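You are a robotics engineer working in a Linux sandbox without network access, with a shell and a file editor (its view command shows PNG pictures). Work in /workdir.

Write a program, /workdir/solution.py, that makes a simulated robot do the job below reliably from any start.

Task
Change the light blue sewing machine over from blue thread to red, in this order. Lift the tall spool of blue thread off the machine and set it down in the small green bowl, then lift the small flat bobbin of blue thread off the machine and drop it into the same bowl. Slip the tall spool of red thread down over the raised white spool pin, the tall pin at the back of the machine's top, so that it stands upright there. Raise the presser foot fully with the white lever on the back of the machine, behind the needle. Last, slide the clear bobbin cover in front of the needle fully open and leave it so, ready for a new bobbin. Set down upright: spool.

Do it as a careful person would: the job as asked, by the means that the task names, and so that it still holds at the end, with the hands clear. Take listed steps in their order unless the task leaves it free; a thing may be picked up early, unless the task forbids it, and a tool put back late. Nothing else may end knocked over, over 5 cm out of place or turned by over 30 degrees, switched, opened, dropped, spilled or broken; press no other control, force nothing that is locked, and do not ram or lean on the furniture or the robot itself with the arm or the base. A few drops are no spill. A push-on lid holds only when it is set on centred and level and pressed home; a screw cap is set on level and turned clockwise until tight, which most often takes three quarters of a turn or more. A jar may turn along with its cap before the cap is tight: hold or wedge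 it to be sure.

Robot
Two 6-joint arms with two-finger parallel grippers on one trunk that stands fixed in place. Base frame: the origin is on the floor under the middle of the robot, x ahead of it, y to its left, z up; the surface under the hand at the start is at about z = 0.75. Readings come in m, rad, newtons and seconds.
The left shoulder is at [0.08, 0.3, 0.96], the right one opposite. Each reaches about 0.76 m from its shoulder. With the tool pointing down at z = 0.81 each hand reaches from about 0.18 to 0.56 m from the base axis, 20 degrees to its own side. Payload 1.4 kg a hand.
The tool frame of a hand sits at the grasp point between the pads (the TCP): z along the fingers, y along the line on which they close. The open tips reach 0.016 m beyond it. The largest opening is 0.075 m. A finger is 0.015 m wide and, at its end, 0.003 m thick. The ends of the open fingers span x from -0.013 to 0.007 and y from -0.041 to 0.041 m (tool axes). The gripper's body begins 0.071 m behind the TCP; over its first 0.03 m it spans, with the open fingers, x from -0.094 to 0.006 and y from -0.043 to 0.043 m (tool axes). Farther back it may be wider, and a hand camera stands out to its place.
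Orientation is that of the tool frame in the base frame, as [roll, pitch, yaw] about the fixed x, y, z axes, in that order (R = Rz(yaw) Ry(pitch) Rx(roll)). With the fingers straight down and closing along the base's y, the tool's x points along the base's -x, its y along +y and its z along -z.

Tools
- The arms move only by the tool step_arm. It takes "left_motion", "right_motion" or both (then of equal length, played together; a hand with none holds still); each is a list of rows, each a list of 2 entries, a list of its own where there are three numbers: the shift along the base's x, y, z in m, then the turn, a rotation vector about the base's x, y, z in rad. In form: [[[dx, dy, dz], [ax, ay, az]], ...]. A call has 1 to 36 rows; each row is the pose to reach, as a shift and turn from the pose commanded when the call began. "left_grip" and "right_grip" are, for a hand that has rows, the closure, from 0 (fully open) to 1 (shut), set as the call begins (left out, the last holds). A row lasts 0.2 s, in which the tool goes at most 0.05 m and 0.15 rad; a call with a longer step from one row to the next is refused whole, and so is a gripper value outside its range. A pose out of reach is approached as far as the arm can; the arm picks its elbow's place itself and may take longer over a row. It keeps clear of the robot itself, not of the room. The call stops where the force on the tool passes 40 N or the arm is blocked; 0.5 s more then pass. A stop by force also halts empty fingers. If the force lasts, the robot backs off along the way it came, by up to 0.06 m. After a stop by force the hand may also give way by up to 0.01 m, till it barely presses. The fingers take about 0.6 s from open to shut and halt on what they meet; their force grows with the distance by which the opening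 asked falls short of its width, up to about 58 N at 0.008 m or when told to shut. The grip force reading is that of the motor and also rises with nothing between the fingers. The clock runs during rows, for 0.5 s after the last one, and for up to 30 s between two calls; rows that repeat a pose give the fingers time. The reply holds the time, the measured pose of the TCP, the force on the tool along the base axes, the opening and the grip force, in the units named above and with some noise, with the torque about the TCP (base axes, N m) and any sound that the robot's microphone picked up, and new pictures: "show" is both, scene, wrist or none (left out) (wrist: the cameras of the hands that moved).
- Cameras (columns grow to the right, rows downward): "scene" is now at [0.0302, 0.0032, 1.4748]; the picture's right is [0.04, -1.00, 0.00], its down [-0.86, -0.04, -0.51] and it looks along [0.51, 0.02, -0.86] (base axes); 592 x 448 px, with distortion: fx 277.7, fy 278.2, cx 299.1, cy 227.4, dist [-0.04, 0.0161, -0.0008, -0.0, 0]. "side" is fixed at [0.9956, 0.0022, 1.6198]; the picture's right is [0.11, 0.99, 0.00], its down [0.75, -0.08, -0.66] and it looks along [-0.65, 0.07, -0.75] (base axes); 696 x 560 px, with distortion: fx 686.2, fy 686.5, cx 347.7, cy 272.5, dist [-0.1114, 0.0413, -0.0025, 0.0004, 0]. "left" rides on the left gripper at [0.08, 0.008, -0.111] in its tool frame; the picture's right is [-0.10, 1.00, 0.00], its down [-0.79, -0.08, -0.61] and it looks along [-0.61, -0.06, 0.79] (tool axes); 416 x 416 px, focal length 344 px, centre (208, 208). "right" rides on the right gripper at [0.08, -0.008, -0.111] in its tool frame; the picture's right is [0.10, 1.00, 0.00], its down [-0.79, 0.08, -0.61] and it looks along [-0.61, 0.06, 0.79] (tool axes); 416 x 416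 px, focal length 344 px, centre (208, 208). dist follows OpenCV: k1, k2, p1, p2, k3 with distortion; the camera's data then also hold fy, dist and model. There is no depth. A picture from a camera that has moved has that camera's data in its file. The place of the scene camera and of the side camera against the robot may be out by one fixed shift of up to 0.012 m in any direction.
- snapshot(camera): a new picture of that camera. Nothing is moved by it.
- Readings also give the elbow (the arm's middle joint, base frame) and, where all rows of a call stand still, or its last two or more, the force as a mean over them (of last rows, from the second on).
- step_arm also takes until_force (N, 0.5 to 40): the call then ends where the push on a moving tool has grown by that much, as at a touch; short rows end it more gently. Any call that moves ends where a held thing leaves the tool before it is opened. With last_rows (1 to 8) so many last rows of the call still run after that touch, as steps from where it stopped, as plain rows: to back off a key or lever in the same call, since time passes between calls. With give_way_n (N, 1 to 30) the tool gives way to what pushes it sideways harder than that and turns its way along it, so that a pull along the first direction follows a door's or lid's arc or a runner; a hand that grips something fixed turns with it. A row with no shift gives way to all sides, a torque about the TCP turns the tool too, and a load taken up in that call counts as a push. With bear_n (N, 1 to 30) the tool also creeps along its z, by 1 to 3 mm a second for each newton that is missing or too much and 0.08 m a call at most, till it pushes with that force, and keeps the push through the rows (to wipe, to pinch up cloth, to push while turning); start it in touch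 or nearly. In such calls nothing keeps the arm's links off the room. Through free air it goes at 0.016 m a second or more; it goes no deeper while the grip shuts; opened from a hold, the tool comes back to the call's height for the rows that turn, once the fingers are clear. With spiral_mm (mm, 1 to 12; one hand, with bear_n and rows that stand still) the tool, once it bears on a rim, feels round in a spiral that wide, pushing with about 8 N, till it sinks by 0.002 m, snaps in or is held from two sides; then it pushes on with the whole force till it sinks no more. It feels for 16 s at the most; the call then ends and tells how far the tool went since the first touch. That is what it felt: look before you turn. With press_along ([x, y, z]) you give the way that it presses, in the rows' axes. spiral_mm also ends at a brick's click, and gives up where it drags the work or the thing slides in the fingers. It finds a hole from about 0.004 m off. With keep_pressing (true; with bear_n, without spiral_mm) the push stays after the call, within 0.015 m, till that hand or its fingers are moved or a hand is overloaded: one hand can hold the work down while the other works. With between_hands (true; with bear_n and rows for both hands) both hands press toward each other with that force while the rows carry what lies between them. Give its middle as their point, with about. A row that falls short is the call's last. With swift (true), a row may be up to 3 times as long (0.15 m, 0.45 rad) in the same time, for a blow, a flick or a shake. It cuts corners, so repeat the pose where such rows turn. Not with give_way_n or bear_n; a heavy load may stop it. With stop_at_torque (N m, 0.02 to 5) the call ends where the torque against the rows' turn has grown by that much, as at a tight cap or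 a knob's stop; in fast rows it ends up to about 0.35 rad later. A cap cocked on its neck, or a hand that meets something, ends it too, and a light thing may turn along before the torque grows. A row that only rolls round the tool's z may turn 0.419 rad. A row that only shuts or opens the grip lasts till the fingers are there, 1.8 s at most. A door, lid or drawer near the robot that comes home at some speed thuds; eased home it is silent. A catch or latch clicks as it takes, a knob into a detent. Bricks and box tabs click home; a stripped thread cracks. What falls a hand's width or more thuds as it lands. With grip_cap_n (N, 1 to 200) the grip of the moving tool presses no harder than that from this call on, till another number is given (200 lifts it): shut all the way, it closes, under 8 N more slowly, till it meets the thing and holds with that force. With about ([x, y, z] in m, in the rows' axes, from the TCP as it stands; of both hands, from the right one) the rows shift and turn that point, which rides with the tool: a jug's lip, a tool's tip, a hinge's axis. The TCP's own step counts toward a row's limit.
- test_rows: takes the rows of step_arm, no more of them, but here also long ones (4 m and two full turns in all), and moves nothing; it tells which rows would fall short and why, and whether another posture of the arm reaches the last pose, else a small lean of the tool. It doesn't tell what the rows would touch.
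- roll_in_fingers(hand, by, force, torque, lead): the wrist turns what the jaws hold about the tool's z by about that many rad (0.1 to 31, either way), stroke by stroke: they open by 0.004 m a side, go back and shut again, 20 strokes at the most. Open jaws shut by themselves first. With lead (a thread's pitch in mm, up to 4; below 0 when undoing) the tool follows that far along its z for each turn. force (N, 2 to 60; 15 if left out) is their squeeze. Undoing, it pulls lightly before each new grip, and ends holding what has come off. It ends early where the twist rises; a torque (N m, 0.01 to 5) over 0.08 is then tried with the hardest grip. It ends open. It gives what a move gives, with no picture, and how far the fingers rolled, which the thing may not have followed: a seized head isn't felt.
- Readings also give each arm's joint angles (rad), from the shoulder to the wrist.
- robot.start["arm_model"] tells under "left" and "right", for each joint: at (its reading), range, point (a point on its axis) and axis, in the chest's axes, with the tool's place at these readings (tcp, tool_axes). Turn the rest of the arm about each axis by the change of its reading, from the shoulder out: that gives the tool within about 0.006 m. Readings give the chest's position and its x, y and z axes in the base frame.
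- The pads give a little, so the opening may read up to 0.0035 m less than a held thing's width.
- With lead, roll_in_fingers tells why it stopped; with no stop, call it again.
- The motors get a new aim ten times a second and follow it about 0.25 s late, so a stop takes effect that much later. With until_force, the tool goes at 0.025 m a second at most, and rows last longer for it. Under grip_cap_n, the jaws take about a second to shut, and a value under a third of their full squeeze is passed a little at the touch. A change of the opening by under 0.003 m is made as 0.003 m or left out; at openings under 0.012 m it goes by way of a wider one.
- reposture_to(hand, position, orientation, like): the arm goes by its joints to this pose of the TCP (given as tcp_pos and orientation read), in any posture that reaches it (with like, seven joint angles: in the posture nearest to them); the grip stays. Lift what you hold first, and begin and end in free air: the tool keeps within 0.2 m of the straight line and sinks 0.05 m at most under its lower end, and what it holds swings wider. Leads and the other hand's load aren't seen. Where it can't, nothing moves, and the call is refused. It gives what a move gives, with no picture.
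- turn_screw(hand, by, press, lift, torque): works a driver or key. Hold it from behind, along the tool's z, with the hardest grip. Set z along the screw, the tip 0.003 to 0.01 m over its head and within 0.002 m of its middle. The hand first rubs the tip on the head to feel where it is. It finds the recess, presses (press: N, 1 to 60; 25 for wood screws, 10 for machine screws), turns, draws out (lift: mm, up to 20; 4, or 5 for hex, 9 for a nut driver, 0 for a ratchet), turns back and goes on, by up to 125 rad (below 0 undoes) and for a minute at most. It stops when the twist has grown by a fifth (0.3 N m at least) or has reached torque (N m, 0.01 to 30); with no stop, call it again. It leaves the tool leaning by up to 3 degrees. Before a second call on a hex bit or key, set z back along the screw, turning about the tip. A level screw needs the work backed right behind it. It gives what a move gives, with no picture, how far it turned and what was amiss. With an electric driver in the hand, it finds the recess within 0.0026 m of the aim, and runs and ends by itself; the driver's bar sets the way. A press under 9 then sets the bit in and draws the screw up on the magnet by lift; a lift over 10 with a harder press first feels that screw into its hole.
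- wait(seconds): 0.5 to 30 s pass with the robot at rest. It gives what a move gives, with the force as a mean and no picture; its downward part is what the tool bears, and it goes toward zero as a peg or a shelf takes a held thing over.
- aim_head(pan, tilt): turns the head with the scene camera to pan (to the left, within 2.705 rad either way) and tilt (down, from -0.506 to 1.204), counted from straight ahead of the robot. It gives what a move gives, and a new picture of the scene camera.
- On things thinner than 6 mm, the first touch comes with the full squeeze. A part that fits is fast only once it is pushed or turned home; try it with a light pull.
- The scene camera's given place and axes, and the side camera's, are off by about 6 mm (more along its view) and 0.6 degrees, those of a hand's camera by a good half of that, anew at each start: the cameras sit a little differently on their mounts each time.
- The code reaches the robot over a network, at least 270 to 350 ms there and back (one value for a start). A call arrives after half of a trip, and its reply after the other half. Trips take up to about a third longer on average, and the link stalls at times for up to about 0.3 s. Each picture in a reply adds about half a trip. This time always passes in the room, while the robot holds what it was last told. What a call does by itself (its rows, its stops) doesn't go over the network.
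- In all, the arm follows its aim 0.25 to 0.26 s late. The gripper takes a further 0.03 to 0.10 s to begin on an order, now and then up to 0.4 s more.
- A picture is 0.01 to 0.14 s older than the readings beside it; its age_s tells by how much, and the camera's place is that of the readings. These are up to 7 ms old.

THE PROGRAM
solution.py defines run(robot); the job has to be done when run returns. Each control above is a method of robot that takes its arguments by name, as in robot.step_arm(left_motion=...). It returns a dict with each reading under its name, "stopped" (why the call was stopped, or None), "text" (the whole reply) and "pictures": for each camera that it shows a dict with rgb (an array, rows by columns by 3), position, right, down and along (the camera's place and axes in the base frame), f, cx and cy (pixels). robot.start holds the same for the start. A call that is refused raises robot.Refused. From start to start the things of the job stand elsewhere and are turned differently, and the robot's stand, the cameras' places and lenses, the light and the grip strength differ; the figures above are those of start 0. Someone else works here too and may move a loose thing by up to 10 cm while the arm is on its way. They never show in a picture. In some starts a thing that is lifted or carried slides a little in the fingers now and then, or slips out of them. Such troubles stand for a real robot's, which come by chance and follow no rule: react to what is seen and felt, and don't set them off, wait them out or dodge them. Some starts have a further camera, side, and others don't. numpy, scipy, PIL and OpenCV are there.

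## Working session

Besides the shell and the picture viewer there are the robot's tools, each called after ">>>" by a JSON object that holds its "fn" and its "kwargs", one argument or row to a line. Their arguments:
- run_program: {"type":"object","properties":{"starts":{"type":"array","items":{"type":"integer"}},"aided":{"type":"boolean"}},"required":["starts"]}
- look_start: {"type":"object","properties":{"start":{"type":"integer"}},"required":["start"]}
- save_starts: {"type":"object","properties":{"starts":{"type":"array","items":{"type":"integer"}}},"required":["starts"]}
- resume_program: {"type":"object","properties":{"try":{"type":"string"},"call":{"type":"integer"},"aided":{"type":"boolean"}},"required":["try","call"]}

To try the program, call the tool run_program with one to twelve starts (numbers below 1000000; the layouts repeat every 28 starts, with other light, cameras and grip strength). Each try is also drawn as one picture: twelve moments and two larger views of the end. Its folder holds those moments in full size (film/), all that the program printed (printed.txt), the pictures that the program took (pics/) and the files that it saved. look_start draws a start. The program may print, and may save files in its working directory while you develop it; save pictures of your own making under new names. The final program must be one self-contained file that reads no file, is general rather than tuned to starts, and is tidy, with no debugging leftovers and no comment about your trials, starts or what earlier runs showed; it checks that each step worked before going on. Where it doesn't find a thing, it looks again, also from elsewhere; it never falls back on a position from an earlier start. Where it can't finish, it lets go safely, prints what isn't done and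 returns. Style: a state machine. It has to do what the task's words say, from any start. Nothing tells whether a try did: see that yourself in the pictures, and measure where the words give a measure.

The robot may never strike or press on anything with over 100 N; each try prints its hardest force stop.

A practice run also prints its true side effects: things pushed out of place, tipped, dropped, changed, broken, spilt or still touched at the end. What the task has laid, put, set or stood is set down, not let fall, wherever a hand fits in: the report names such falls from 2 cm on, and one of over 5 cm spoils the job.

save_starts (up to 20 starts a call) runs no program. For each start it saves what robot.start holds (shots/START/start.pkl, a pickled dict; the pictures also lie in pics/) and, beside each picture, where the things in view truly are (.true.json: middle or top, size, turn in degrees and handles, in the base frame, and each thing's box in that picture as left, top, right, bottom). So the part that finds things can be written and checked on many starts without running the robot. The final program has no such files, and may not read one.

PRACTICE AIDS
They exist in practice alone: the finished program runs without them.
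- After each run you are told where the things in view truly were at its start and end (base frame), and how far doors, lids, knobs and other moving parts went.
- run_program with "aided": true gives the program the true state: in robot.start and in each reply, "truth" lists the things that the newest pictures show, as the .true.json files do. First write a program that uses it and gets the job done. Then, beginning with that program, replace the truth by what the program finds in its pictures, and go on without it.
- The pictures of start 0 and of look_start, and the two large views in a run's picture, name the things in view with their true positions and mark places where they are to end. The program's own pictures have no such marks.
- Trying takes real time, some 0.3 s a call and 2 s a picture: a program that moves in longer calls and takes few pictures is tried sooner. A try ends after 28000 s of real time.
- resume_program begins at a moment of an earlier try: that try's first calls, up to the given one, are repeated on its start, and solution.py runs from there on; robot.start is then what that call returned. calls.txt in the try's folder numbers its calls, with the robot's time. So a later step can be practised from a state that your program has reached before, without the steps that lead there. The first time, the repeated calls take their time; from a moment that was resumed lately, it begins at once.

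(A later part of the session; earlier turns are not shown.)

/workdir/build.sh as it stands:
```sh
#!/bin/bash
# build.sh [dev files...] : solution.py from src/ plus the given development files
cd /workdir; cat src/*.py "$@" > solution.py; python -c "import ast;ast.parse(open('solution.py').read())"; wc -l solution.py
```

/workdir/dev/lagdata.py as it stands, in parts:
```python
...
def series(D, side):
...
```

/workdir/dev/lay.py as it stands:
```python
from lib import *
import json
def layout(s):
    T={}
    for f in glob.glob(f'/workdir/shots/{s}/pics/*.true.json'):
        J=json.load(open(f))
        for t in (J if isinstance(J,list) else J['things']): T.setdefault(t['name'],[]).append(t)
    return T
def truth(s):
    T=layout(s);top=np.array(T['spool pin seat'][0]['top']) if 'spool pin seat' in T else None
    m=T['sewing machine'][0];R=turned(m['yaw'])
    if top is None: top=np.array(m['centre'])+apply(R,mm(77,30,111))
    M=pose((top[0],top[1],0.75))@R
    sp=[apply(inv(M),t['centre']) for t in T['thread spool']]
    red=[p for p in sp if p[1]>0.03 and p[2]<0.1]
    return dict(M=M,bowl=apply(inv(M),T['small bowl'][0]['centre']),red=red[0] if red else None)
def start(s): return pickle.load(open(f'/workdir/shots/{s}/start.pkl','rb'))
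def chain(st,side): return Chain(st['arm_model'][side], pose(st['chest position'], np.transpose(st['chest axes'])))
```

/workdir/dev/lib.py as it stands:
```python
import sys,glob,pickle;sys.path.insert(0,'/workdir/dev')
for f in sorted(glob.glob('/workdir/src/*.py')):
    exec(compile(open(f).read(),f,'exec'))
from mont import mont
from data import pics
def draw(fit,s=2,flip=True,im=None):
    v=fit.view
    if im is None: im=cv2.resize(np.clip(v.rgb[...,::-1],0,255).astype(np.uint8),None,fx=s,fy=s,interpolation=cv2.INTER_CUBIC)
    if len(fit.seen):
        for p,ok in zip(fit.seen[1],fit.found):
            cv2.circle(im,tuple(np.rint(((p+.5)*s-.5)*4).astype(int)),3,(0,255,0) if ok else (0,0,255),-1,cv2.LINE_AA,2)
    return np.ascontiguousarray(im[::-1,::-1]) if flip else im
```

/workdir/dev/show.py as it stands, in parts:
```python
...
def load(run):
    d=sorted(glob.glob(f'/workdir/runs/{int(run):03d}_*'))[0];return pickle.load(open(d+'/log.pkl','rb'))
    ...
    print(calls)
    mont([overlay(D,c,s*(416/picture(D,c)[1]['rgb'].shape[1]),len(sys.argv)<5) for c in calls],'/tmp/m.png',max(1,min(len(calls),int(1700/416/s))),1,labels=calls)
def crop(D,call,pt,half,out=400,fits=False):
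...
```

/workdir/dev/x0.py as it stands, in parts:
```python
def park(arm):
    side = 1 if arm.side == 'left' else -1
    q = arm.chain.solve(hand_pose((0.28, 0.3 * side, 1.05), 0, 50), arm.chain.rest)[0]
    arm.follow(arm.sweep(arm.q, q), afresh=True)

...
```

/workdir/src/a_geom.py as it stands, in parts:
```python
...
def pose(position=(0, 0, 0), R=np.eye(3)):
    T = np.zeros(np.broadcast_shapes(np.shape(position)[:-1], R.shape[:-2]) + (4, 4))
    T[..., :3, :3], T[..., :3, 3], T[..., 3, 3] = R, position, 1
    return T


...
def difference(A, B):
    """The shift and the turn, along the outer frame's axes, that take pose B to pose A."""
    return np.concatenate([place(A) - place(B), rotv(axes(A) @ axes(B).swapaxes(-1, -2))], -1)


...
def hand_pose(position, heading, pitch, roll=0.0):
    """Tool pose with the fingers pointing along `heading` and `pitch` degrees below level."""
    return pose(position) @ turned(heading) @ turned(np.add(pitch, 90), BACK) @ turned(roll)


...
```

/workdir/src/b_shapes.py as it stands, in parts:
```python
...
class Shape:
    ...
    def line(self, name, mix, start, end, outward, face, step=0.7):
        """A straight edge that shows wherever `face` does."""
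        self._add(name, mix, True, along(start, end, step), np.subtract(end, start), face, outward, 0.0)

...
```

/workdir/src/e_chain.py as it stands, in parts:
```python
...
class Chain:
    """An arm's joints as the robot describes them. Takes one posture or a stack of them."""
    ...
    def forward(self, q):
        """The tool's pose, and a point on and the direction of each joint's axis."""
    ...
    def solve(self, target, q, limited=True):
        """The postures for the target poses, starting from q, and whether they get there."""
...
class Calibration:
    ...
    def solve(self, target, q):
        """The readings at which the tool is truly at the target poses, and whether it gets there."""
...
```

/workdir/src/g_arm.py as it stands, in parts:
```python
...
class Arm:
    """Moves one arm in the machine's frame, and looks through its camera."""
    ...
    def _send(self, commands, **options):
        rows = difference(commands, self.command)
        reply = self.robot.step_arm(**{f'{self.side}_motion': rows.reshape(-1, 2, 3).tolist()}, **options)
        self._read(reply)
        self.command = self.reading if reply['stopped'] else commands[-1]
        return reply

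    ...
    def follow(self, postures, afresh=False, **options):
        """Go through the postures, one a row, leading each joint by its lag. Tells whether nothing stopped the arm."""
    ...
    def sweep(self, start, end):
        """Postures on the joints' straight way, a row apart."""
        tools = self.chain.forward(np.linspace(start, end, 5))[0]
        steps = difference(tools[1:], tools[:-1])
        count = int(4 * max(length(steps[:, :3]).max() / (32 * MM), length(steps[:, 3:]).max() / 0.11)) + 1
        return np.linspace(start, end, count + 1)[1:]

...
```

```bash
cd /workdir/dev && cat > /tmp/t.py <<'E'
import pickle,numpy as np
o=pickle.load(open('/workdir/runs/013_start38/steps.pkl','rb'))
for shape in('step','pulse'):
  for j in range(6):
    r=sorted([(u*1e3,(b-a)[j]*1e3,np.abs(np.delete(b-a,j)).max()*1e3) for s,jj,u,a,b in o if s==shape and jj==j])
    print(shape,j+1,' '.join('%.0f:%.1f%s'%(u,d,'(%.0f)'%c if c>1.5 else '') for u,d,c in r))
E
python /tmp/t.py
```

```text
step 1 -25:-22.5 -22:-18.2(8) -22:-17.8(5) -20:-16.0(15) -19:-12.9(4) -19:-11.6(6) -17:-13.1(5) -16:-11.7(4) -14:-8.8(4) -12:-8.8(6) -11:-8.4(2) -8:-5.8(6) -8:-4.3(4) -6:-1.8(2) 6:2.7 9:5.9(5) 9:6.9(2) 11:7.9(2) 12:8.5(4) 14:14.1(6) 16:12.4(4) 17:12.3(2) 20:19.3(5) 23:21.2(2) 23:21.9(3) 25:23.7(6)
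step 2 -50:-33.7(4) -47:-25.9(6) -44:-30.4(7) -38:-19.5(3) -38:-14.9(7) -34:-23.6(6) -31:-8.8(7) -31:-7.3(4) -28:-9.2(4) -28:-8.9(7) -22:-1.2(7) -19:-3.2 -16:-4.9(6) -16:-1.9(10) -12:-0.9 12:0.4(6) 19:3.4 22:11.7(3) 25:5.6(6) 25:11.4(4) 34:15.4(7) 41:26.1(7) 41:27.2(6) 44:23.3(13) 47:34.3(5) 50:32.9(9)
step 3 -50:-52.5(7) -50:-45.3(5) -47:-45.1(9) -47:-22.2(4) -38:-36.2(4) -38:-22.2(6) -34:-35.1(5) -34:-21.4(2) -31:-31.2(3) -31:-28.9(5) -28:-28.6(4) -28:-28.3(4) -25:-16.3 -19:-10.1(5) -12:-13.9(7) -12:-7.6(4) 16:14.0(2) 16:21.2(3) 19:16.5(7) 22:21.1(3) 22:23.7(6) 25:23.6(3) 41:27.6(5) 41:41.3(6) 44:41.2(6) 44:42.7(5)
step 4 -50:-39.7(5) -47:-45.2 -41:-35.2(9) -38:-22.2(3) -34:-22.7(9) -31:-16.5 -28:-28.0(6) -28:-15.1(2) -25:-19.9(7) -19:-12.1 -19:-3.2(3) -16:-18.1(7) -12:-1.9 -12:-1.8(4) 16:13.9(2) 22:12.0(6) 22:12.9(2) 25:13.0(7) 31:27.7(3) 34:23.7(4) 38:35.3(2) 41:29.0(12) 44:36.0(4) 44:42.9 47:31.3(7) 50:43.1(3)
step 5 -25:-22.7(5) -22:-16.0(5) -22:-14.2 -20:-12.4(6) -19:-16.8(3) -19:-11.3(2) -17:-8.5(2) -16:-10.1 -16:-8.2 -12:-7.8(2) -12:-0.2(9) -11:-3.5 -11:-2.9 -9:-3.2(7) -8:-6.8(2) -8:-1.9(4) -6:0.8 6:1.8 9:8.3 14:9.2 14:12.0(4) 17:16.9(2) 20:15.9(3) 23:14.8 23:18.8(4) 25:18.5(2)
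step 6 -25:-16.5(5) -22:-19.0(2) -22:-12.3(10) -20:-16.0(4) -20:-13.8(8) -19:-13.6(5) -16:-10.4(7) -16:-8.7(3) -14:-6.7(11) -12:-3.9(16) -11:-5.1(2) -9:-3.4(12) -8:-5.3(5) -6:-0.7(3) 6:4.3(4) 8:4.6(3) 9:8.4(2) 11:3.1(2) 12:9.8(7) 14:7.2(14) 17:10.7(2) 17:11.6(4) 19:17.2(3) 23:16.0(7) 23:19.0(4) 25:16.2(7)
pulse 1 -30:-4.3(14) -28:-4.6(4) -28:-3.8(3) -26:-4.5(6) -26:-1.5(4) -24:-4.7(2) -24:-2.8(3) -23:-3.1(4) -23:-2.9(2) -19:-2.8(7) -17:-2.2(2) -17:-0.7(4) -11:-0.0(4) -9:-1.0(7) -9:-0.9 -8:-1.8(4) 8:2.6(7) 11:1.2(2) 13:0.1(6) 13:2.1(3) 15:2.2(4) 15:2.6(5) 19:3.5(2) 21:2.7(5) 21:3.6(8) 30:6.6(4)
pulse 2 -60:-21.3(19) -60:-10.9(4) -56:-15.6(2) -56:-13.8(5) -53:-4.7(5) -45:-12.7(3) -41:-11.9(3) -38:-6.6(4) -34:-9.7(4) -34:-1.8(9) -30:2.2(2) -26:-6.7(3) -26:-1.5(5) -23:-6.3(18) -23:-0.3(6) -15:-1.5(10) -15:2.3(8) 19:4.8(4) 19:7.3(5) 30:7.2(8) 38:24.2(20) 41:12.8(3) 45:20.9(11) 49:19.9(12) 49:22.8(14) 53:20.3(9)
pulse 3 15:-0.5(2) 15:2.5(4) 19:1.5(9) 19:2.2(3) 23:-2.2(4) 23:16.8(8) 26:-14.3(6) 26:-6.7(6) 30:-19.6(11) 30:8.0(5) 34:-3.3(12) 34:-2.7(8) 38:8.1(5) 38:8.3 41:-2.4(2) 41:5.2(3) 45:5.9(9) 45:23.1(5) 49:-0.2(3) 49:18.9(8) 53:-0.1(4) 53:14.1(3) 56:0.1(5) 56:5.0(11) 60:-0.2(3) 60:2.7(5)
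pulse 4 -60:-2.2(3) -60:-1.3(3) -56:-9.3(4) -56:1.7(3) -53:-0.6(2) -53:0.2(7) -49:-5.9(9) -49:-1.7(2) -45:-14.3(4) -45:3.3(14) -41:-12.5(15) -41:-8.0(6) -38:1.7(8) -38:4.0(4) -34:-3.9(7) -34:6.2(5) -30:-8.3(6) -30:1.9(4) -26:-3.1(6) -26:-2.5(2) -23:-9.7(13) -23:-4.0(3) -19:-7.9(11) -19:-4.7(2) -15:-2.6(5) -15:-0.6(2)
pulse 5 -28:-4.1(4) -24:-8.1(4) -24:-6.1 -23:-5.2(4) -21:-2.1(3) -21:-1.3 -19:-6.5(5) -19:-5.8(4) -17:-3.3(5) -17:-3.1(3) -15:-5.2(10) -13:-4.5(3) -11:-5.3(5) -11:-1.7(3) -9:-3.3(6) -9:0.7 -8:-1.5(2) -8:0.3(3) 13:8.3(3) 15:-0.0(3) 23:6.5(5) 26:3.9(4) 26:7.3(3) 28:5.9(4) 30:1.3(2) 30:3.0(4)
pulse 6 -28:-3.5(5) -26:-5.8(7) -26:-5.4(3) -24:-6.9(4) -24:-1.7(8) -23:-3.1(3) -21:-1.8(7) -19:-5.8(6) -13:-5.1 -11:-4.2 -11:-1.3(2) -9:-1.4(3) -8:0.1(2) 8:-0.0 9:-0.2(4) 13:2.5(7) 15:5.2(4) 15:5.9(8) 17:4.6(2) 17:5.1(2) 19:5.9(12) 21:5.3(9) 23:2.7(8) 28:4.1(2) 30:1.9(5) 30:6.4(9)
```

```bash
cd /workdir/dev && cat > /tmp/t.py <<'E'
from lagdata import *
D=load(13);S=series(D,'left')
np.set_printoptions(linewidth=220,formatter={'float':lambda x:'%6.1f'%x})
st=D['log'][0]['o'];ch=Chain(st['arm_model']['left'], pose(st['chest position'], np.transpose(st['chest axes'])))
for a,b in list(zip(S,S[1:]))[128:160]:
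    o=D['log'][b['call']]['o'];qr=np.array(o['left_joint angles'])[ch.used]
    print(b['call'],'u',(b['cmd'][-1]-a['q'])*1e3,'dq',(b['q']-a['q'])*1e3,'q-qr',(b['q']-qr)*1e3,np.round(b['t']-a['t'],2))
print(b['q']*1e3, o['text'])
E
python < /tmp/t.py
```

```text
130 u [  -0.0   -0.0    0.0   -0.0   25.0   -0.0] dq [  -0.4    0.5   -0.8    2.3   18.5    0.2] q-qr [  -0.3    0.6   -1.3    1.8   -0.3    0.9] 1.4
131 u [   0.0   -0.0    0.0   -0.0  -12.5    0.0] dq [   0.1   -0.2    0.0   -1.5   -7.8   -0.3] q-qr [  -0.2    0.4    0.7   -1.7   -1.1    0.6] 1.4
132 u [  -0.0   -0.0    0.0   -0.0   14.1   -0.0] dq [   0.1   -1.9   -4.1    3.0   12.0    0.8] q-qr [  -0.1    0.5    0.6   -0.7   -1.1   -0.6] 1.5
133 u [   0.0   -0.0    0.0   -0.0  -15.6    0.0] dq [  -0.2    1.0   -1.5    0.3  -10.1   -0.9] q-qr [  -0.3    1.5    0.1   -0.4   -1.2    0.4] 1.4
134 u [  -0.0    0.0   -0.0    0.0   -0.0  -10.9] dq [  -0.2   -1.7    2.4   -1.3    0.5   -5.1] q-qr [  -0.5   -0.1    1.5   -1.7   -0.6    0.3] 1.4
135 u [  -0.0    0.0   -0.0    0.0   -0.0  -20.3] dq [  -1.0    2.8    2.1   -4.0   -1.4  -16.0] q-qr [  -1.4   -1.4    1.6    0.4   -2.1   -0.6] 1.4
136 u [  -0.0    0.0   -0.0    0.0   -0.0    7.8] dq [   0.4   -0.4    3.1   -1.5    0.8    4.6] q-qr [  -1.0   -1.7    2.7   -1.1   -1.3   -1.0] 1.4
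137 u [  -0.0    0.0   -0.0    0.0   -0.0   10.9] dq [  -0.0    1.0    1.2   -2.2    1.5    3.1] q-qr [  -1.0   -0.7    1.9   -2.3    0.2    0.0] 1.4
138 u [  -0.0    0.0   -0.0    0.0   -0.0   -7.8] dq [   0.1   -2.2   -3.9    5.0   -1.1   -5.3] q-qr [  -0.9   -0.9    2.0   -0.4   -0.9    0.7] 1.5
139 u [  -0.0    0.0   -0.0    0.0   -0.0   17.2] dq [   0.1   -1.2   -2.0    4.2    1.3   11.6] q-qr [  -0.8   -0.1    2.0   -1.2   -1.7    0.3] 1.4
140 u [  -0.0    0.0   -0.0    0.0   -0.0  -14.1] dq [  -0.1   -0.2  -11.1    8.3    2.0   -6.7] q-qr [  -0.9   -0.3    0.9   -1.9    0.4   -0.4] 1.4
141 u [   0.0    0.0   -0.0    0.0    0.0  -21.9] dq [   1.3    3.1   -9.7    7.9    3.0  -12.3] q-qr [   0.4    0.8    0.3    1.0    0.4    0.2] 1.4
142 u [   0.0    0.0   -0.0    0.0   -0.0   12.5] dq [   0.9   -3.4   -3.1    6.8    1.5    9.8] q-qr [   0.3    0.4    0.2    0.8   -0.1   -0.9] 1.4
143 u [   0.0    0.0   -0.0    0.0    0.0  -20.3] dq [  -1.6   -1.0   -4.9    7.6   -2.6  -13.8] q-qr [  -0.3   -0.6    1.3   -0.6   -0.7   -0.7] 1.4
144 u [   0.0    0.0   -0.0    0.0    0.0    9.4] dq [  -0.1   -0.2   -0.3    2.1   -1.3    8.4] q-qr [  -0.4   -0.8    2.0   -1.5   -1.9   -1.3] 1.4
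145 u [  -0.0    0.0   -0.0    0.0   -0.0   25.0] dq [   1.0    0.1   -6.4    7.5    4.4   16.2] q-qr [  -0.4   -1.7    2.6   -1.0    0.5   -0.1] 1.5
146 u [   0.0    0.0   -0.0    0.0    0.0  -18.7] dq [   1.3    2.2   -3.1   -0.4    5.4  -13.6] q-qr [   0.9    0.4    1.5   -0.4    0.9    0.3] 1.4
147 u [   0.0    0.0   -0.0    0.0    0.0   14.1] dq [  -2.6    0.3  -13.6    8.4   -4.5    7.2] q-qr [  -1.7    0.7   -0.1   -0.0   -1.6    0.5] 1.4
148 u [   0.0    0.0   -0.0    0.0    0.0  -25.0] dq [   0.5    5.2   -0.3   -2.3    1.9  -16.5] q-qr [  -0.2   -0.1    1.6   -1.3   -1.8   -0.9] 1.4
149 u [   0.0    0.0   -0.0    0.0    0.0    6.3] dq [   0.5   -3.3    4.3   -0.6    2.8    4.3] q-qr [   0.3   -1.4    2.9   -1.9    1.0    0.4] 1.5
150 u [   0.0    0.0   -0.0    0.0    0.0   23.4] dq [  -0.3    0.8   -6.5    5.9   -1.6   16.0] q-qr [  -1.0   -0.6    1.3   -0.9   -2.6   -0.6] 1.4
151 u [  -0.0    0.0   -0.0    0.0   -0.0   23.4] dq [   0.5    2.6    3.6   -3.0    2.6   19.0] q-qr [  -0.5   -1.0    1.0    0.1   -0.0    0.4] 1.4
152 u [   0.0    0.0   -0.0    0.0    0.0  -15.6] dq [  -0.0   -0.9    6.7   -1.5   -0.5  -10.4] q-qr [  -0.5    1.0   -0.3    1.5   -0.5    1.0] 1.4
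153 u [   0.0    0.0   -0.0    0.0    0.0   -9.4] dq [  -0.6   -0.1  -11.7    8.0   -2.1   -3.4] q-qr [  -0.1   -1.0   -0.1    0.6   -0.6    0.5] 1.4
154 u [   0.0    0.0   -0.0    0.0    0.0  -12.5] dq [   0.2    2.6  -15.6   13.1    0.7   -3.9] q-qr [   0.1    0.6    0.3   -0.3    0.1    0.6] 1.5
155 u [   0.0    0.0   -0.0    0.0    0.0  -15.6] dq [   0.4    0.6   -3.1    0.2   -0.0   -8.7] q-qr [  -0.5    1.2   -1.8   -0.1   -1.9   -0.1] 1.4
156 u [   0.0    0.0   -0.0    0.0    0.0   -6.2] dq [  -0.8   -1.5    2.8   -2.1   -0.7   -0.7] q-qr [  -1.2    0.7    0.0   -0.2   -0.6   -0.8] 1.4
157 u [   0.0    0.0   -0.0    0.0    0.0   17.2] dq [  -1.9    1.5   -1.6   -0.7    0.3   10.7] q-qr [  -0.2   -0.8    1.4   -0.9    1.7   -0.1] 1.4
158 u [   0.0    0.0   -0.0    0.0    0.0  -21.9] dq [   0.2    0.8   -1.9   -2.1   -0.8  -19.0] q-qr [   0.1   -2.0    3.6   -0.9   -1.1   -0.1] 1.4
159 u [   0.0    0.0   -0.0    0.0    0.0   18.8] dq [   1.6   -0.3    2.4    1.7    2.9   17.2] q-qr [  -0.4    1.7   -1.0    0.7   -0.2    0.1] 1.5
160 u [  -0.0   -0.0    0.0   -0.0   -0.0   -0.0] dq [  -1.5    2.3    4.4   -2.0    3.7   -0.1] q-qr [   0.2   -2.1    3.3   -1.3    0.5    0.1] 1.4
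161 u [  -0.0   -0.0    0.0   -0.0   -0.0   -0.0] dq [  -3.1   -2.9    3.9   -1.1   -1.1   -0.3] q-qr [   1.1   -1.0    1.2   -2.4    0.4   -0.2] 1.4
[ 526.1  669.0  764.2  428.6 1580.4    2.8] time: 233.1
left_tcp_pos: [0.6105, -0.0181, 1.149]
left_orientation: [3.141, 1.28, 2.625]
left_contact_force: [-5.9, 4.1, -4.3]
left_moment: [-0.07, -0.03, -0.02]
left_finger_gap: 0.075
left_grasp_force: 0.0
left_joint angles: [0.525, 0.67, 0.0, 0.763, 0.431, 1.58, 0.003]
left_elbow: [0.2191, 0.208, 1.1671]
right_tcp_pos: [0.3972, -0.3028, 0.8848]
right_orientation: [-3.137, 0.0, 3.142]
right_contact_force: [-0.3, -0.3, 0.0]
right_moment: [0.04, 0.02, 0.02]
right_finger_gap: 0.075
right_grasp_force: 0.1
right_joint angles: [-0.003, 0.468, 0.0, 1.628, 1.045, 1.576, -0.005]
right_elbow: [0.199, -0.3008, 1.1961]
left joints allow a turn about the tool's z of: [1.92, -1.92]
chest position: [-0.0, -0.0002, 0.96]
chest axes: [[1.0, 0.0, 0.0], [0.0, 1.0, 0.0], [0.0, 0.0, 1.0]]
head pan, tilt: [-0.148, 0.904]
```

```bash
cd /workdir/dev && cat > /tmp/t.py <<'E'
from lagdata import *
D=load(13);S=series(D,'left')
np.set_printoptions(linewidth=220,formatter={'float':lambda x:'%6.1f'%x})
st=D['log'][0]['o'];ch=Chain(st['arm_model']['left'], pose(st['chest position'], np.transpose(st['chest axes'])))
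chr_=Chain(st['arm_model']['right'], pose(st['chest position'], np.transpose(st['chest axes'])))
E=[]
for a,b in list(zip(S,S[1:])):
    o=D['log'][b['call']]['o'];qr=np.array(o['left_joint angles'])[ch.used]
    e=difference(b['R'],ch.forward(qr)[0])*1e3;E.append(e)
    if 134<=b['call']<=152: print(b['call'],'qr',qr*1e3,'R-fk',e,'right',o['right_tcp_pos'],o['right_orientation'],o['right_joint angles'],o['chest position'])
E=np.array(E);print(E.mean(0),E.std(0))
print(D['log'][140]['o']['left_tcp_pos'],D['log'][140]['o']['left_orientation'],D['log'][140]['o'].keys())
E
python < /tmp/t.py
```

```text
134 qr [ 531.0  661.0  827.0  367.0 1564.0    5.0] R-fk [   0.2    0.1   -0.3   -0.7   -0.2   -0.1] right [0.3972, -0.3029, 0.8848] [-3.137, 0.0, 3.142] [-0.005, 0.468, 0.0, 1.628, 1.045, 1.576, -0.005] [-0.0, -0.0002, 0.96]
135 qr [ 531.0  665.0  829.0  361.0 1564.0  -10.0] R-fk [   0.0    0.7    0.0    0.3    0.4   -0.8] right [0.3972, -0.3028, 0.8848] [-3.137, 0.0, 3.142] [-0.003, 0.468, 0.0, 1.628, 1.045, 1.576, -0.005] [-0.0, -0.0002, 0.96]
136 qr [ 531.0  665.0  831.0  361.0 1564.0   -5.0] R-fk [  -0.0    0.6    0.0    0.3   -0.7   -0.6] right [0.3972, -0.3028, 0.8848] [-3.137, 0.0, 3.142] [-0.003, 0.468, 0.0, 1.628, 1.045, 1.576, -0.005] [-0.0, -0.0002, 0.96]
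137 qr [ 531.0  665.0  833.0  360.0 1564.0   -3.0] R-fk [   0.4    0.6    0.0   -0.7   -1.2    1.2] right [0.3972, -0.3029, 0.8848] [-3.137, 0.0, 3.142] [-0.005, 0.468, 0.0, 1.628, 1.045, 1.576, -0.005] [-0.0, -0.0002, 0.96]
138 qr [ 531.0  663.0  829.0  363.0 1564.0   -9.0] R-fk [   0.0    0.5   -0.3   -0.6    0.9    0.2] right [0.3972, -0.3029, 0.8848] [-3.137, 0.0, 3.142] [-0.005, 0.468, 0.0, 1.628, 1.045, 1.576, -0.005] [-0.0, -0.0002, 0.96]
139 qr [ 531.0  661.0  827.0  368.0 1566.0    3.0] R-fk [   0.1    0.2   -0.6   -0.4    0.8   -0.7] right [0.3972, -0.3029, 0.8848] [-3.137, 0.0, 3.142] [-0.005, 0.468, 0.0, 1.628, 1.045, 1.576, -0.005] [-0.0, -0.0002, 0.96]
140 qr [ 531.0  661.0  817.0  377.0 1566.0   -3.0] R-fk [   0.4    0.5    0.2   -0.3   -1.5    1.1] right [0.3972, -0.3029, 0.8848] [-3.137, 0.0, 3.142] [-0.005, 0.468, 0.0, 1.628, 1.045, 1.576, -0.005] [-0.0, -0.0002, 0.96]
141 qr [ 531.0  663.0  808.0  382.0 1569.0  -16.0] R-fk [  -0.1   -0.2   -0.8    1.0    1.9    0.1] right [0.3972, -0.3029, 0.8848] [-3.137, 0.0, 3.142] [-0.005, 0.468, 0.0, 1.628, 1.045, 1.576, -0.005] [-0.0, -0.0002, 0.96]
142 qr [ 532.0  660.0  805.0  389.0 1571.0   -5.0] R-fk [  -0.1   -0.1   -0.5    1.5    0.8   -0.6] right [0.3972, -0.3029, 0.8848] [-3.137, 0.0, 3.142] [-0.005, 0.468, 0.0, 1.628, 1.045, 1.576, -0.005] [-0.0, -0.0002, 0.96]
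143 qr [ 531.0  660.0  799.0  398.0 1569.0  -19.0] R-fk [  -0.0    0.1   -0.1    0.4   -0.3   -0.6] right [0.3972, -0.3029, 0.8848] [-3.137, 0.0, 3.142] [-0.005, 0.468, 0.0, 1.628, 1.045, 1.576, -0.005] [-0.0, -0.0002, 0.96]
144 qr [ 531.0  660.0  798.0  401.0 1569.0  -10.0] R-fk [  -0.1    0.0   -0.1    0.3   -0.9   -1.9] right [0.3972, -0.3029, 0.8848] [-3.137, 0.0, 3.142] [-0.005, 0.468, 0.0, 1.628, 1.045, 1.576, -0.005] [-0.0, -0.0002, 0.96]
145 qr [ 532.0  661.0  791.0  408.0 1571.0    5.0] R-fk [  -0.1    0.4    0.1   -0.0   -0.5    0.8] right [0.3972, -0.3029, 0.8848] [-3.137, 0.0, 3.142] [-0.005, 0.468, 0.0, 1.628, 1.045, 1.576, -0.005] [-0.0, -0.0002, 0.96]
146 qr [ 532.0  661.0  789.0  407.0 1576.0   -9.0] R-fk [  -0.2   -0.4   -0.9    0.7    1.2    0.1] right [0.3972, -0.3028, 0.8848] [-3.137, 0.0, 3.142] [-0.003, 0.468, 0.0, 1.628, 1.045, 1.576, -0.005] [-0.0, -0.0002, 0.96]
147 qr [ 532.0  661.0  777.0  415.0 1574.0   -2.0] R-fk [   0.5    0.6   -0.4   -0.6    1.0    0.2] right [0.3972, -0.3029, 0.8848] [-3.137, 0.0, 3.142] [-0.005, 0.468, 0.0, 1.628, 1.045, 1.576, -0.005] [-0.0, -0.0002, 0.96]
148 qr [ 531.0  667.0  775.0  414.0 1576.0  -17.0] R-fk [  -0.0   -0.2   -0.4    0.3   -0.2   -1.8] right [0.3972, -0.3029, 0.8848] [-3.137, 0.0, 3.142] [-0.005, 0.468, 0.0, 1.628, 1.045, 1.576, -0.005] [-0.0, -0.0002, 0.96]
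149 qr [ 531.0  665.0  778.0  414.0 1576.0  -14.0] R-fk [  -0.2    0.0   -0.1   -0.5   -0.7    0.8] right [0.3972, -0.3028, 0.8848] [-3.137, 0.0, 3.142] [-0.003, 0.468, 0.0, 1.628, 1.045, 1.576, -0.005] [-0.0, -0.0002, 0.96]
150 qr [ 532.0  665.0  773.0  419.0 1578.0    3.0] R-fk [   0.0    0.2   -0.0   -0.4   -0.3   -1.8] right [0.3972, -0.3029, 0.8848] [-3.137, 0.0, 3.142] [-0.005, 0.468, 0.0, 1.628, 1.045, 1.576, -0.005] [-0.0, -0.0002, 0.96]
151 qr [ 532.0  668.0  777.0  415.0 1578.0   21.0] R-fk [  -0.1    0.4    0.2   -0.4    0.2    0.6] right [0.3972, -0.3028, 0.8848] [-3.137, 0.0, 3.142] [-0.003, 0.468, 0.0, 1.628, 1.045, 1.576, -0.005] [-0.0, -0.0002, 0.96]
152 qr [ 532.0  665.0  785.0  412.0 1578.0   10.0] R-fk [   0.1    0.1   -0.8    0.3    2.7    0.3] right [0.3972, -0.3029, 0.8848] [-3.137, 0.0, 3.142] [-0.005, 0.468, 0.0, 1.628, 1.045, 1.576, -0.005] [-0.0, -0.0002, 0.96]
[  -0.0    0.1   -0.1   -0.1    0.2   -0.1] [   0.2    0.3    0.5    0.8    1.0    1.1]
[0.6109, -0.0237, 1.1414] [3.134, 1.288, 2.599] dict_keys(['stopped', 'text', 'time', 'left_tcp_pos', 'left_orientation', 'left_contact_force', 'left_moment', 'left_finger_gap', 'left_grasp_force', 'left_joint angles', 'left_elbow', 'right_tcp_pos', 'right_orientation', 'right_contact_force', 'right_moment', 'right_finger_gap', 'right_grasp_force', 'right_joint angles', 'right_elbow', "left joints allow a turn about the tool's z of", 'chest position', 'chest axes', 'head pan, tilt', 'truth', 'pictures'])
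```

```bash
cd /workdir && cat > dev/x5.py <<'E'
def run(robot):
    L = Arm(robot, 'left'); park(L)
    send = lambda qs: L._send(L.chain.forward(np.array(qs))[0])
    for P in (hand_pose((0.62, -0.02, 1.14), -30, 15),):
        q0 = L.chain.solve(P, L.q)[0]
        print(q0 * 1e3)
        L.follow(L.sweep(L.q, q0), afresh=True)
        send([q0])
        ramp = np.r_[np.arange(0, 40, 4), np.arange(40, -40, -4), np.arange(-40, 1, 4)] * 1e-3
        for way in ([0.5, 0, 0, 0, 0.5, 0.5], [0, 1, 0, 0, 0, 0], [0, 0, 1, 0, 0, 0], [0, 0, 0, 1, 0, 0]):
            for a in ramp: send([q0 + a * np.array(way)])
E
./build.sh dev/x0.py dev/x5.py dev/hook.py
cd dev; cat > /tmp/t.py <<'E'
from lay import *
for s in range(0,40,3):
    st=start(s);print(s,*[st[f'{a}_{k}'] for a in('left','right') for k in('tcp_pos','orientation')])
print(st['arm_model']['left'])
E
python < /tmp/t.py
```

```text
1193 solution.py
0 [0.3975, 0.2994, 0.8858] [3.136, 0.002, 3.133] [0.3962, -0.3024, 0.8845] [-3.136, -0.002, -3.14]
3 [0.3966, 0.3003, 0.8855] [3.133, 0.0, 3.133] [0.3931, -0.3024, 0.8845] [-3.138, -0.016, 3.14]
6 [0.3983, 0.3005, 0.8845] [3.133, 0.003, 3.135] [0.3971, -0.3004, 0.8844] [3.135, 0.0, -3.141]
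9 [0.3977, 0.3014, 0.8848] [3.135, 0.004, 3.138] [0.3972, -0.3024, 0.8843] [-3.136, 0.0, -3.14]
12 [0.3999, 0.3009, 0.8855] [-3.135, 0.012, -3.141] [0.3971, -0.3026, 0.8834] [-3.135, 0.002, -3.142]
15 [0.3938, 0.3026, 0.8911] [3.136, -0.012, -3.141] [0.3986, -0.3022, 0.8847] [-3.137, 0.007, -3.14]
18 [0.3975, 0.2991, 0.8848] [3.135, 0.002, 3.129] [0.3974, -0.3029, 0.8844] [-3.134, 0.002, 3.141]
21 [0.3987, 0.3007, 0.8847] [3.142, 0.007, 3.136] [0.3971, -0.3005, 0.8846] [3.133, 0.002, -3.142]
24 [0.3978, 0.2978, 0.8856] [-3.134, 0.004, 3.133] [0.3975, -0.3026, 0.8844] [-3.134, 0.003, 3.141]
27 [0.3968, 0.302, 0.8852] [3.135, 0.0, 3.138] [0.3973, -0.3008, 0.8841] [3.135, 0.0, 3.142]
30 [0.3981, 0.3008, 0.8844] [-3.133, 0.005, -3.142] [0.3974, -0.303, 0.8831] [-3.133, 0.003, 3.142]
33 [0.3973, 0.3018, 0.8851] [3.136, 0.002, 3.138] [0.3972, -0.2994, 0.8845] [-3.136, 0.0, -3.131]
36 [0.3982, 0.3003, 0.8848] [3.134, 0.005, 3.133] [0.3977, -0.2999, 0.8847] [-3.135, 0.002, -3.133]
39 [0.3972, 0.2971, 0.8849] [-3.133, 0.001, 3.131] [0.3973, -0.3024, 0.8845] [-3.135, 0.0, -3.135]
{'at': [0.00541, 0.46705, 0.0, 1.62612, 1.04702, 1.56277, -0.00541], 'range': [[-2.58309, 3.01942], [-1.53589, 2.05949], [0.0, 0.0], [0.03491, 3.05433], [-1.53589, 1.53589], [0.03491, 3.10669], [-2.05949, 2.05949]], 'point': [[0.06, 0.3, -0.0409], [0.08, 0.2999, 0.0], [0.08, 0.2999, 0.0], [0.1989, 0.2992, 0.2357], [0.4411, 0.2979, 0.1655], [0.4807, 0.2977, 0.0915], [0.4413, 0.2977, 0.0562]], 'axis': [[0.0, 0.0, -1.0], [0.0054, 1.0, 0.0], [0.0, 0.0, 0.0], [0.0054, 1.0, 0.0], [0.0054, 1.0, 0.0], [1.0, -0.0054, 0.0013], [-0.0012, 0.0081, 1.0]], 'slides': [False, False, False, False, False, False, False], 'tcp': [0.3974, 0.2971, -0.0749], 'tool_axes': [[-0.9999, 0.0107, -0.0013], [0.0107, 0.9999, -0.0081], [0.0012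, -0.0081, -1.0]]}
```

>>> {"fn": "run_program", "kwargs": {
  "starts": [38],
  "aided": true
}}

```text
start 38: the program ran to its end; ended at 177 s after 167 calls; force stops 0; side effects: none; picture: runs/014_start38/film.png
truly, at the start (base frame, m): thread spool middle [0.65, -0.033, 1.008], turned 0.0 degrees; small bowl middle [0.335, -0.189, 0.773], turned -94.0 degrees; wound bobbin middle [0.67, -0.056, 0.996], turned 0.0 degrees; thread spool middle [0.713, 0.114, 0.772], turned -57.0 degrees; spool pin seat top [0.65, -0.033, 0.986], turned 0.0 degrees; presser foot lever middle [0.501, 0.009, 0.885], turned to -0.0 degrees (shut 0.0, open 55.0); empty bobbin middle [0.545, -0.35, 0.756], turned 0.0 degrees; wound bobbin middle [0.535, -0.23, 0.756], turned 0.0 degrees; stitch dial middle [0.574, -0.12, 0.947], turned to 40.0 degrees (shut 0.0, open 280.0); presser foot middle [0.5, -0.038, 0.843], slid to -0.0 (shut 0.0, open 0.008); dotted cotton patch middle [0.602, -0.486, 0.751], its own corners [[0.539, -0.574, 0.751], [0.667, -0.568, 0.751], [0.662, -0.401, 0.751], [0.535, -0.408, 0.752]], 100% lying open; sewing machine middle [0.573, -0.063, 0.875], turned 0.0 degrees; reverse lever middle [0.655, -0.113, 0.851], slid to -0.0 (shut 0.0, open 0.012); accessory drawer middle [0.615, -0.085, 0.767], slid to 0.0 (shut 0.0, open 0.06); thread spool middle [0.725, -0.34, 0.772], turned 0.0 degrees; power switch middle [0.713, -0.091, 0.853], slid to -0.0 (shut 0.0, open 0.01)
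truly, at the end (base frame, m): thread spool middle [0.65, -0.033, 1.008], turned 0.0 degrees; small bowl middle [0.335, -0.189, 0.773], turned -94.0 degrees; wound bobbin middle [0.67, -0.056, 0.996], turned 0.0 degrees; thread spool middle [0.713, 0.114, 0.772], turned -57.0 degrees; spool pin seat top [0.65, -0.033, 0.986], turned 0.0 degrees; presser foot lever middle [0.501, 0.009, 0.885], turned to -0.0 degrees (shut 0.0, open 55.0); handwheel middle [0.72, -0.063, 0.94], turned to -0.0 degrees (shut 0.0, open 360.0); stitch dial middle [0.574, -0.12, 0.947], turned to 40.0 degrees (shut 0.0, open 280.0); empty bobbin middle [0.545, -0.35, 0.756], turned 0.0 degrees; wound bobbin middle [0.535, -0.23, 0.756], turned 0.0 degrees; sewing machine middle [0.573, -0.063, 0.875], turned 0.0 degrees; power switch middle [0.713, -0.091, 0.853], slid to -0.0 (shut 0.0, open 0.01); reverse lever middle [0.655, -0.113, 0.851], slid to -0.0 (shut 0.0, open 0.012); presser foot middle [0.5, -0.038, 0.843], slid to -0.0 (shut 0.0, open 0.008); pedal plug middle [0.718, -0.085, 0.809], turned 90.0 degrees; power plug middle [0.72, -0.043, 0.802], turned 90.0 degrees
truly, parts that move: presser foot lever turns from 0 (shut) to 55 (open) degrees: -0 at the start, -0 to -0 on the way, -0 at the end; stitch dial turns from 0 (shut) to 280 (open) degrees: 40 at the start, 40 to 40 on the way, 40 at the end; presser foot slides from 0 (shut) to 8 (open) mm: -0 at the start, -0 to -0 on the way, -0 at the end; reverse lever slides from 0 (shut) to 12 (open) mm: -0 at the start, -0 to -0 on the way, -0 at the end; accessory drawer slides from 0 (shut) to 60 (open) mm: 0 at the start, 0 to 0 on the way, 0 at the end; power switch slides from 0 (shut) to 10 (open) mm: -0 at the start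, -0 to -0 on the way, -0 at the end; handwheel turns from 0 (shut) to 360 (open) degrees: -0 at the start, -0 to -0 on the way, -0 at the end
[ 517.5  671.8  824.7  336.1 1564.9   -1.5]
```

```bash
cd /workdir/dev && cat > /tmp/t.py <<'E'
from lagdata import *
D=load(14);S=series(D,'left')[-164:]
st=D['log'][0]['o'];ch=Chain(st['arm_model']['left'], pose(st['chest position'], np.transpose(st['chest axes'])))
print(st['left_tcp_pos'],st['left_orientation'])
q0=S[0]['cmd'][-1]
C=np.array([s['cmd'][-1]-q0 for s in S])*1e3
Q=np.array([np.array(D['log'][s['call']]['o']['left_joint angles'])[ch.used]-q0 for s in S])*1e3
im=np.full((900,1700,3),255,np.uint8)
for j in range(6):
    y0=75+150*j;cv2.line(im,(0,y0),(1700,y0),(200,200,200))
    for k in(-40,-20,20,40):cv2.line(im,(0,int(y0-k*1.7)),(1700,int(y0-k*1.7)),(235,235,235))
    for A,c in((C,(0,0,255)),(Q,(255,0,0))):
        cv2.polylines(im,[np.int32(np.c_[20+np.arange(len(A))*10,y0-A[:,j]*1.7])],False,c,1,cv2.LINE_AA)
    cv2.putText(im,'j%d'%(j+1),(0,y0-50),0,.6,(0,0,0))
cv2.imwrite('/tmp/m.png',im)
E
python < /tmp/t.py
```

```text
[0.398, 0.2996, 0.8854] [3.135, 0.007, 3.131]
```

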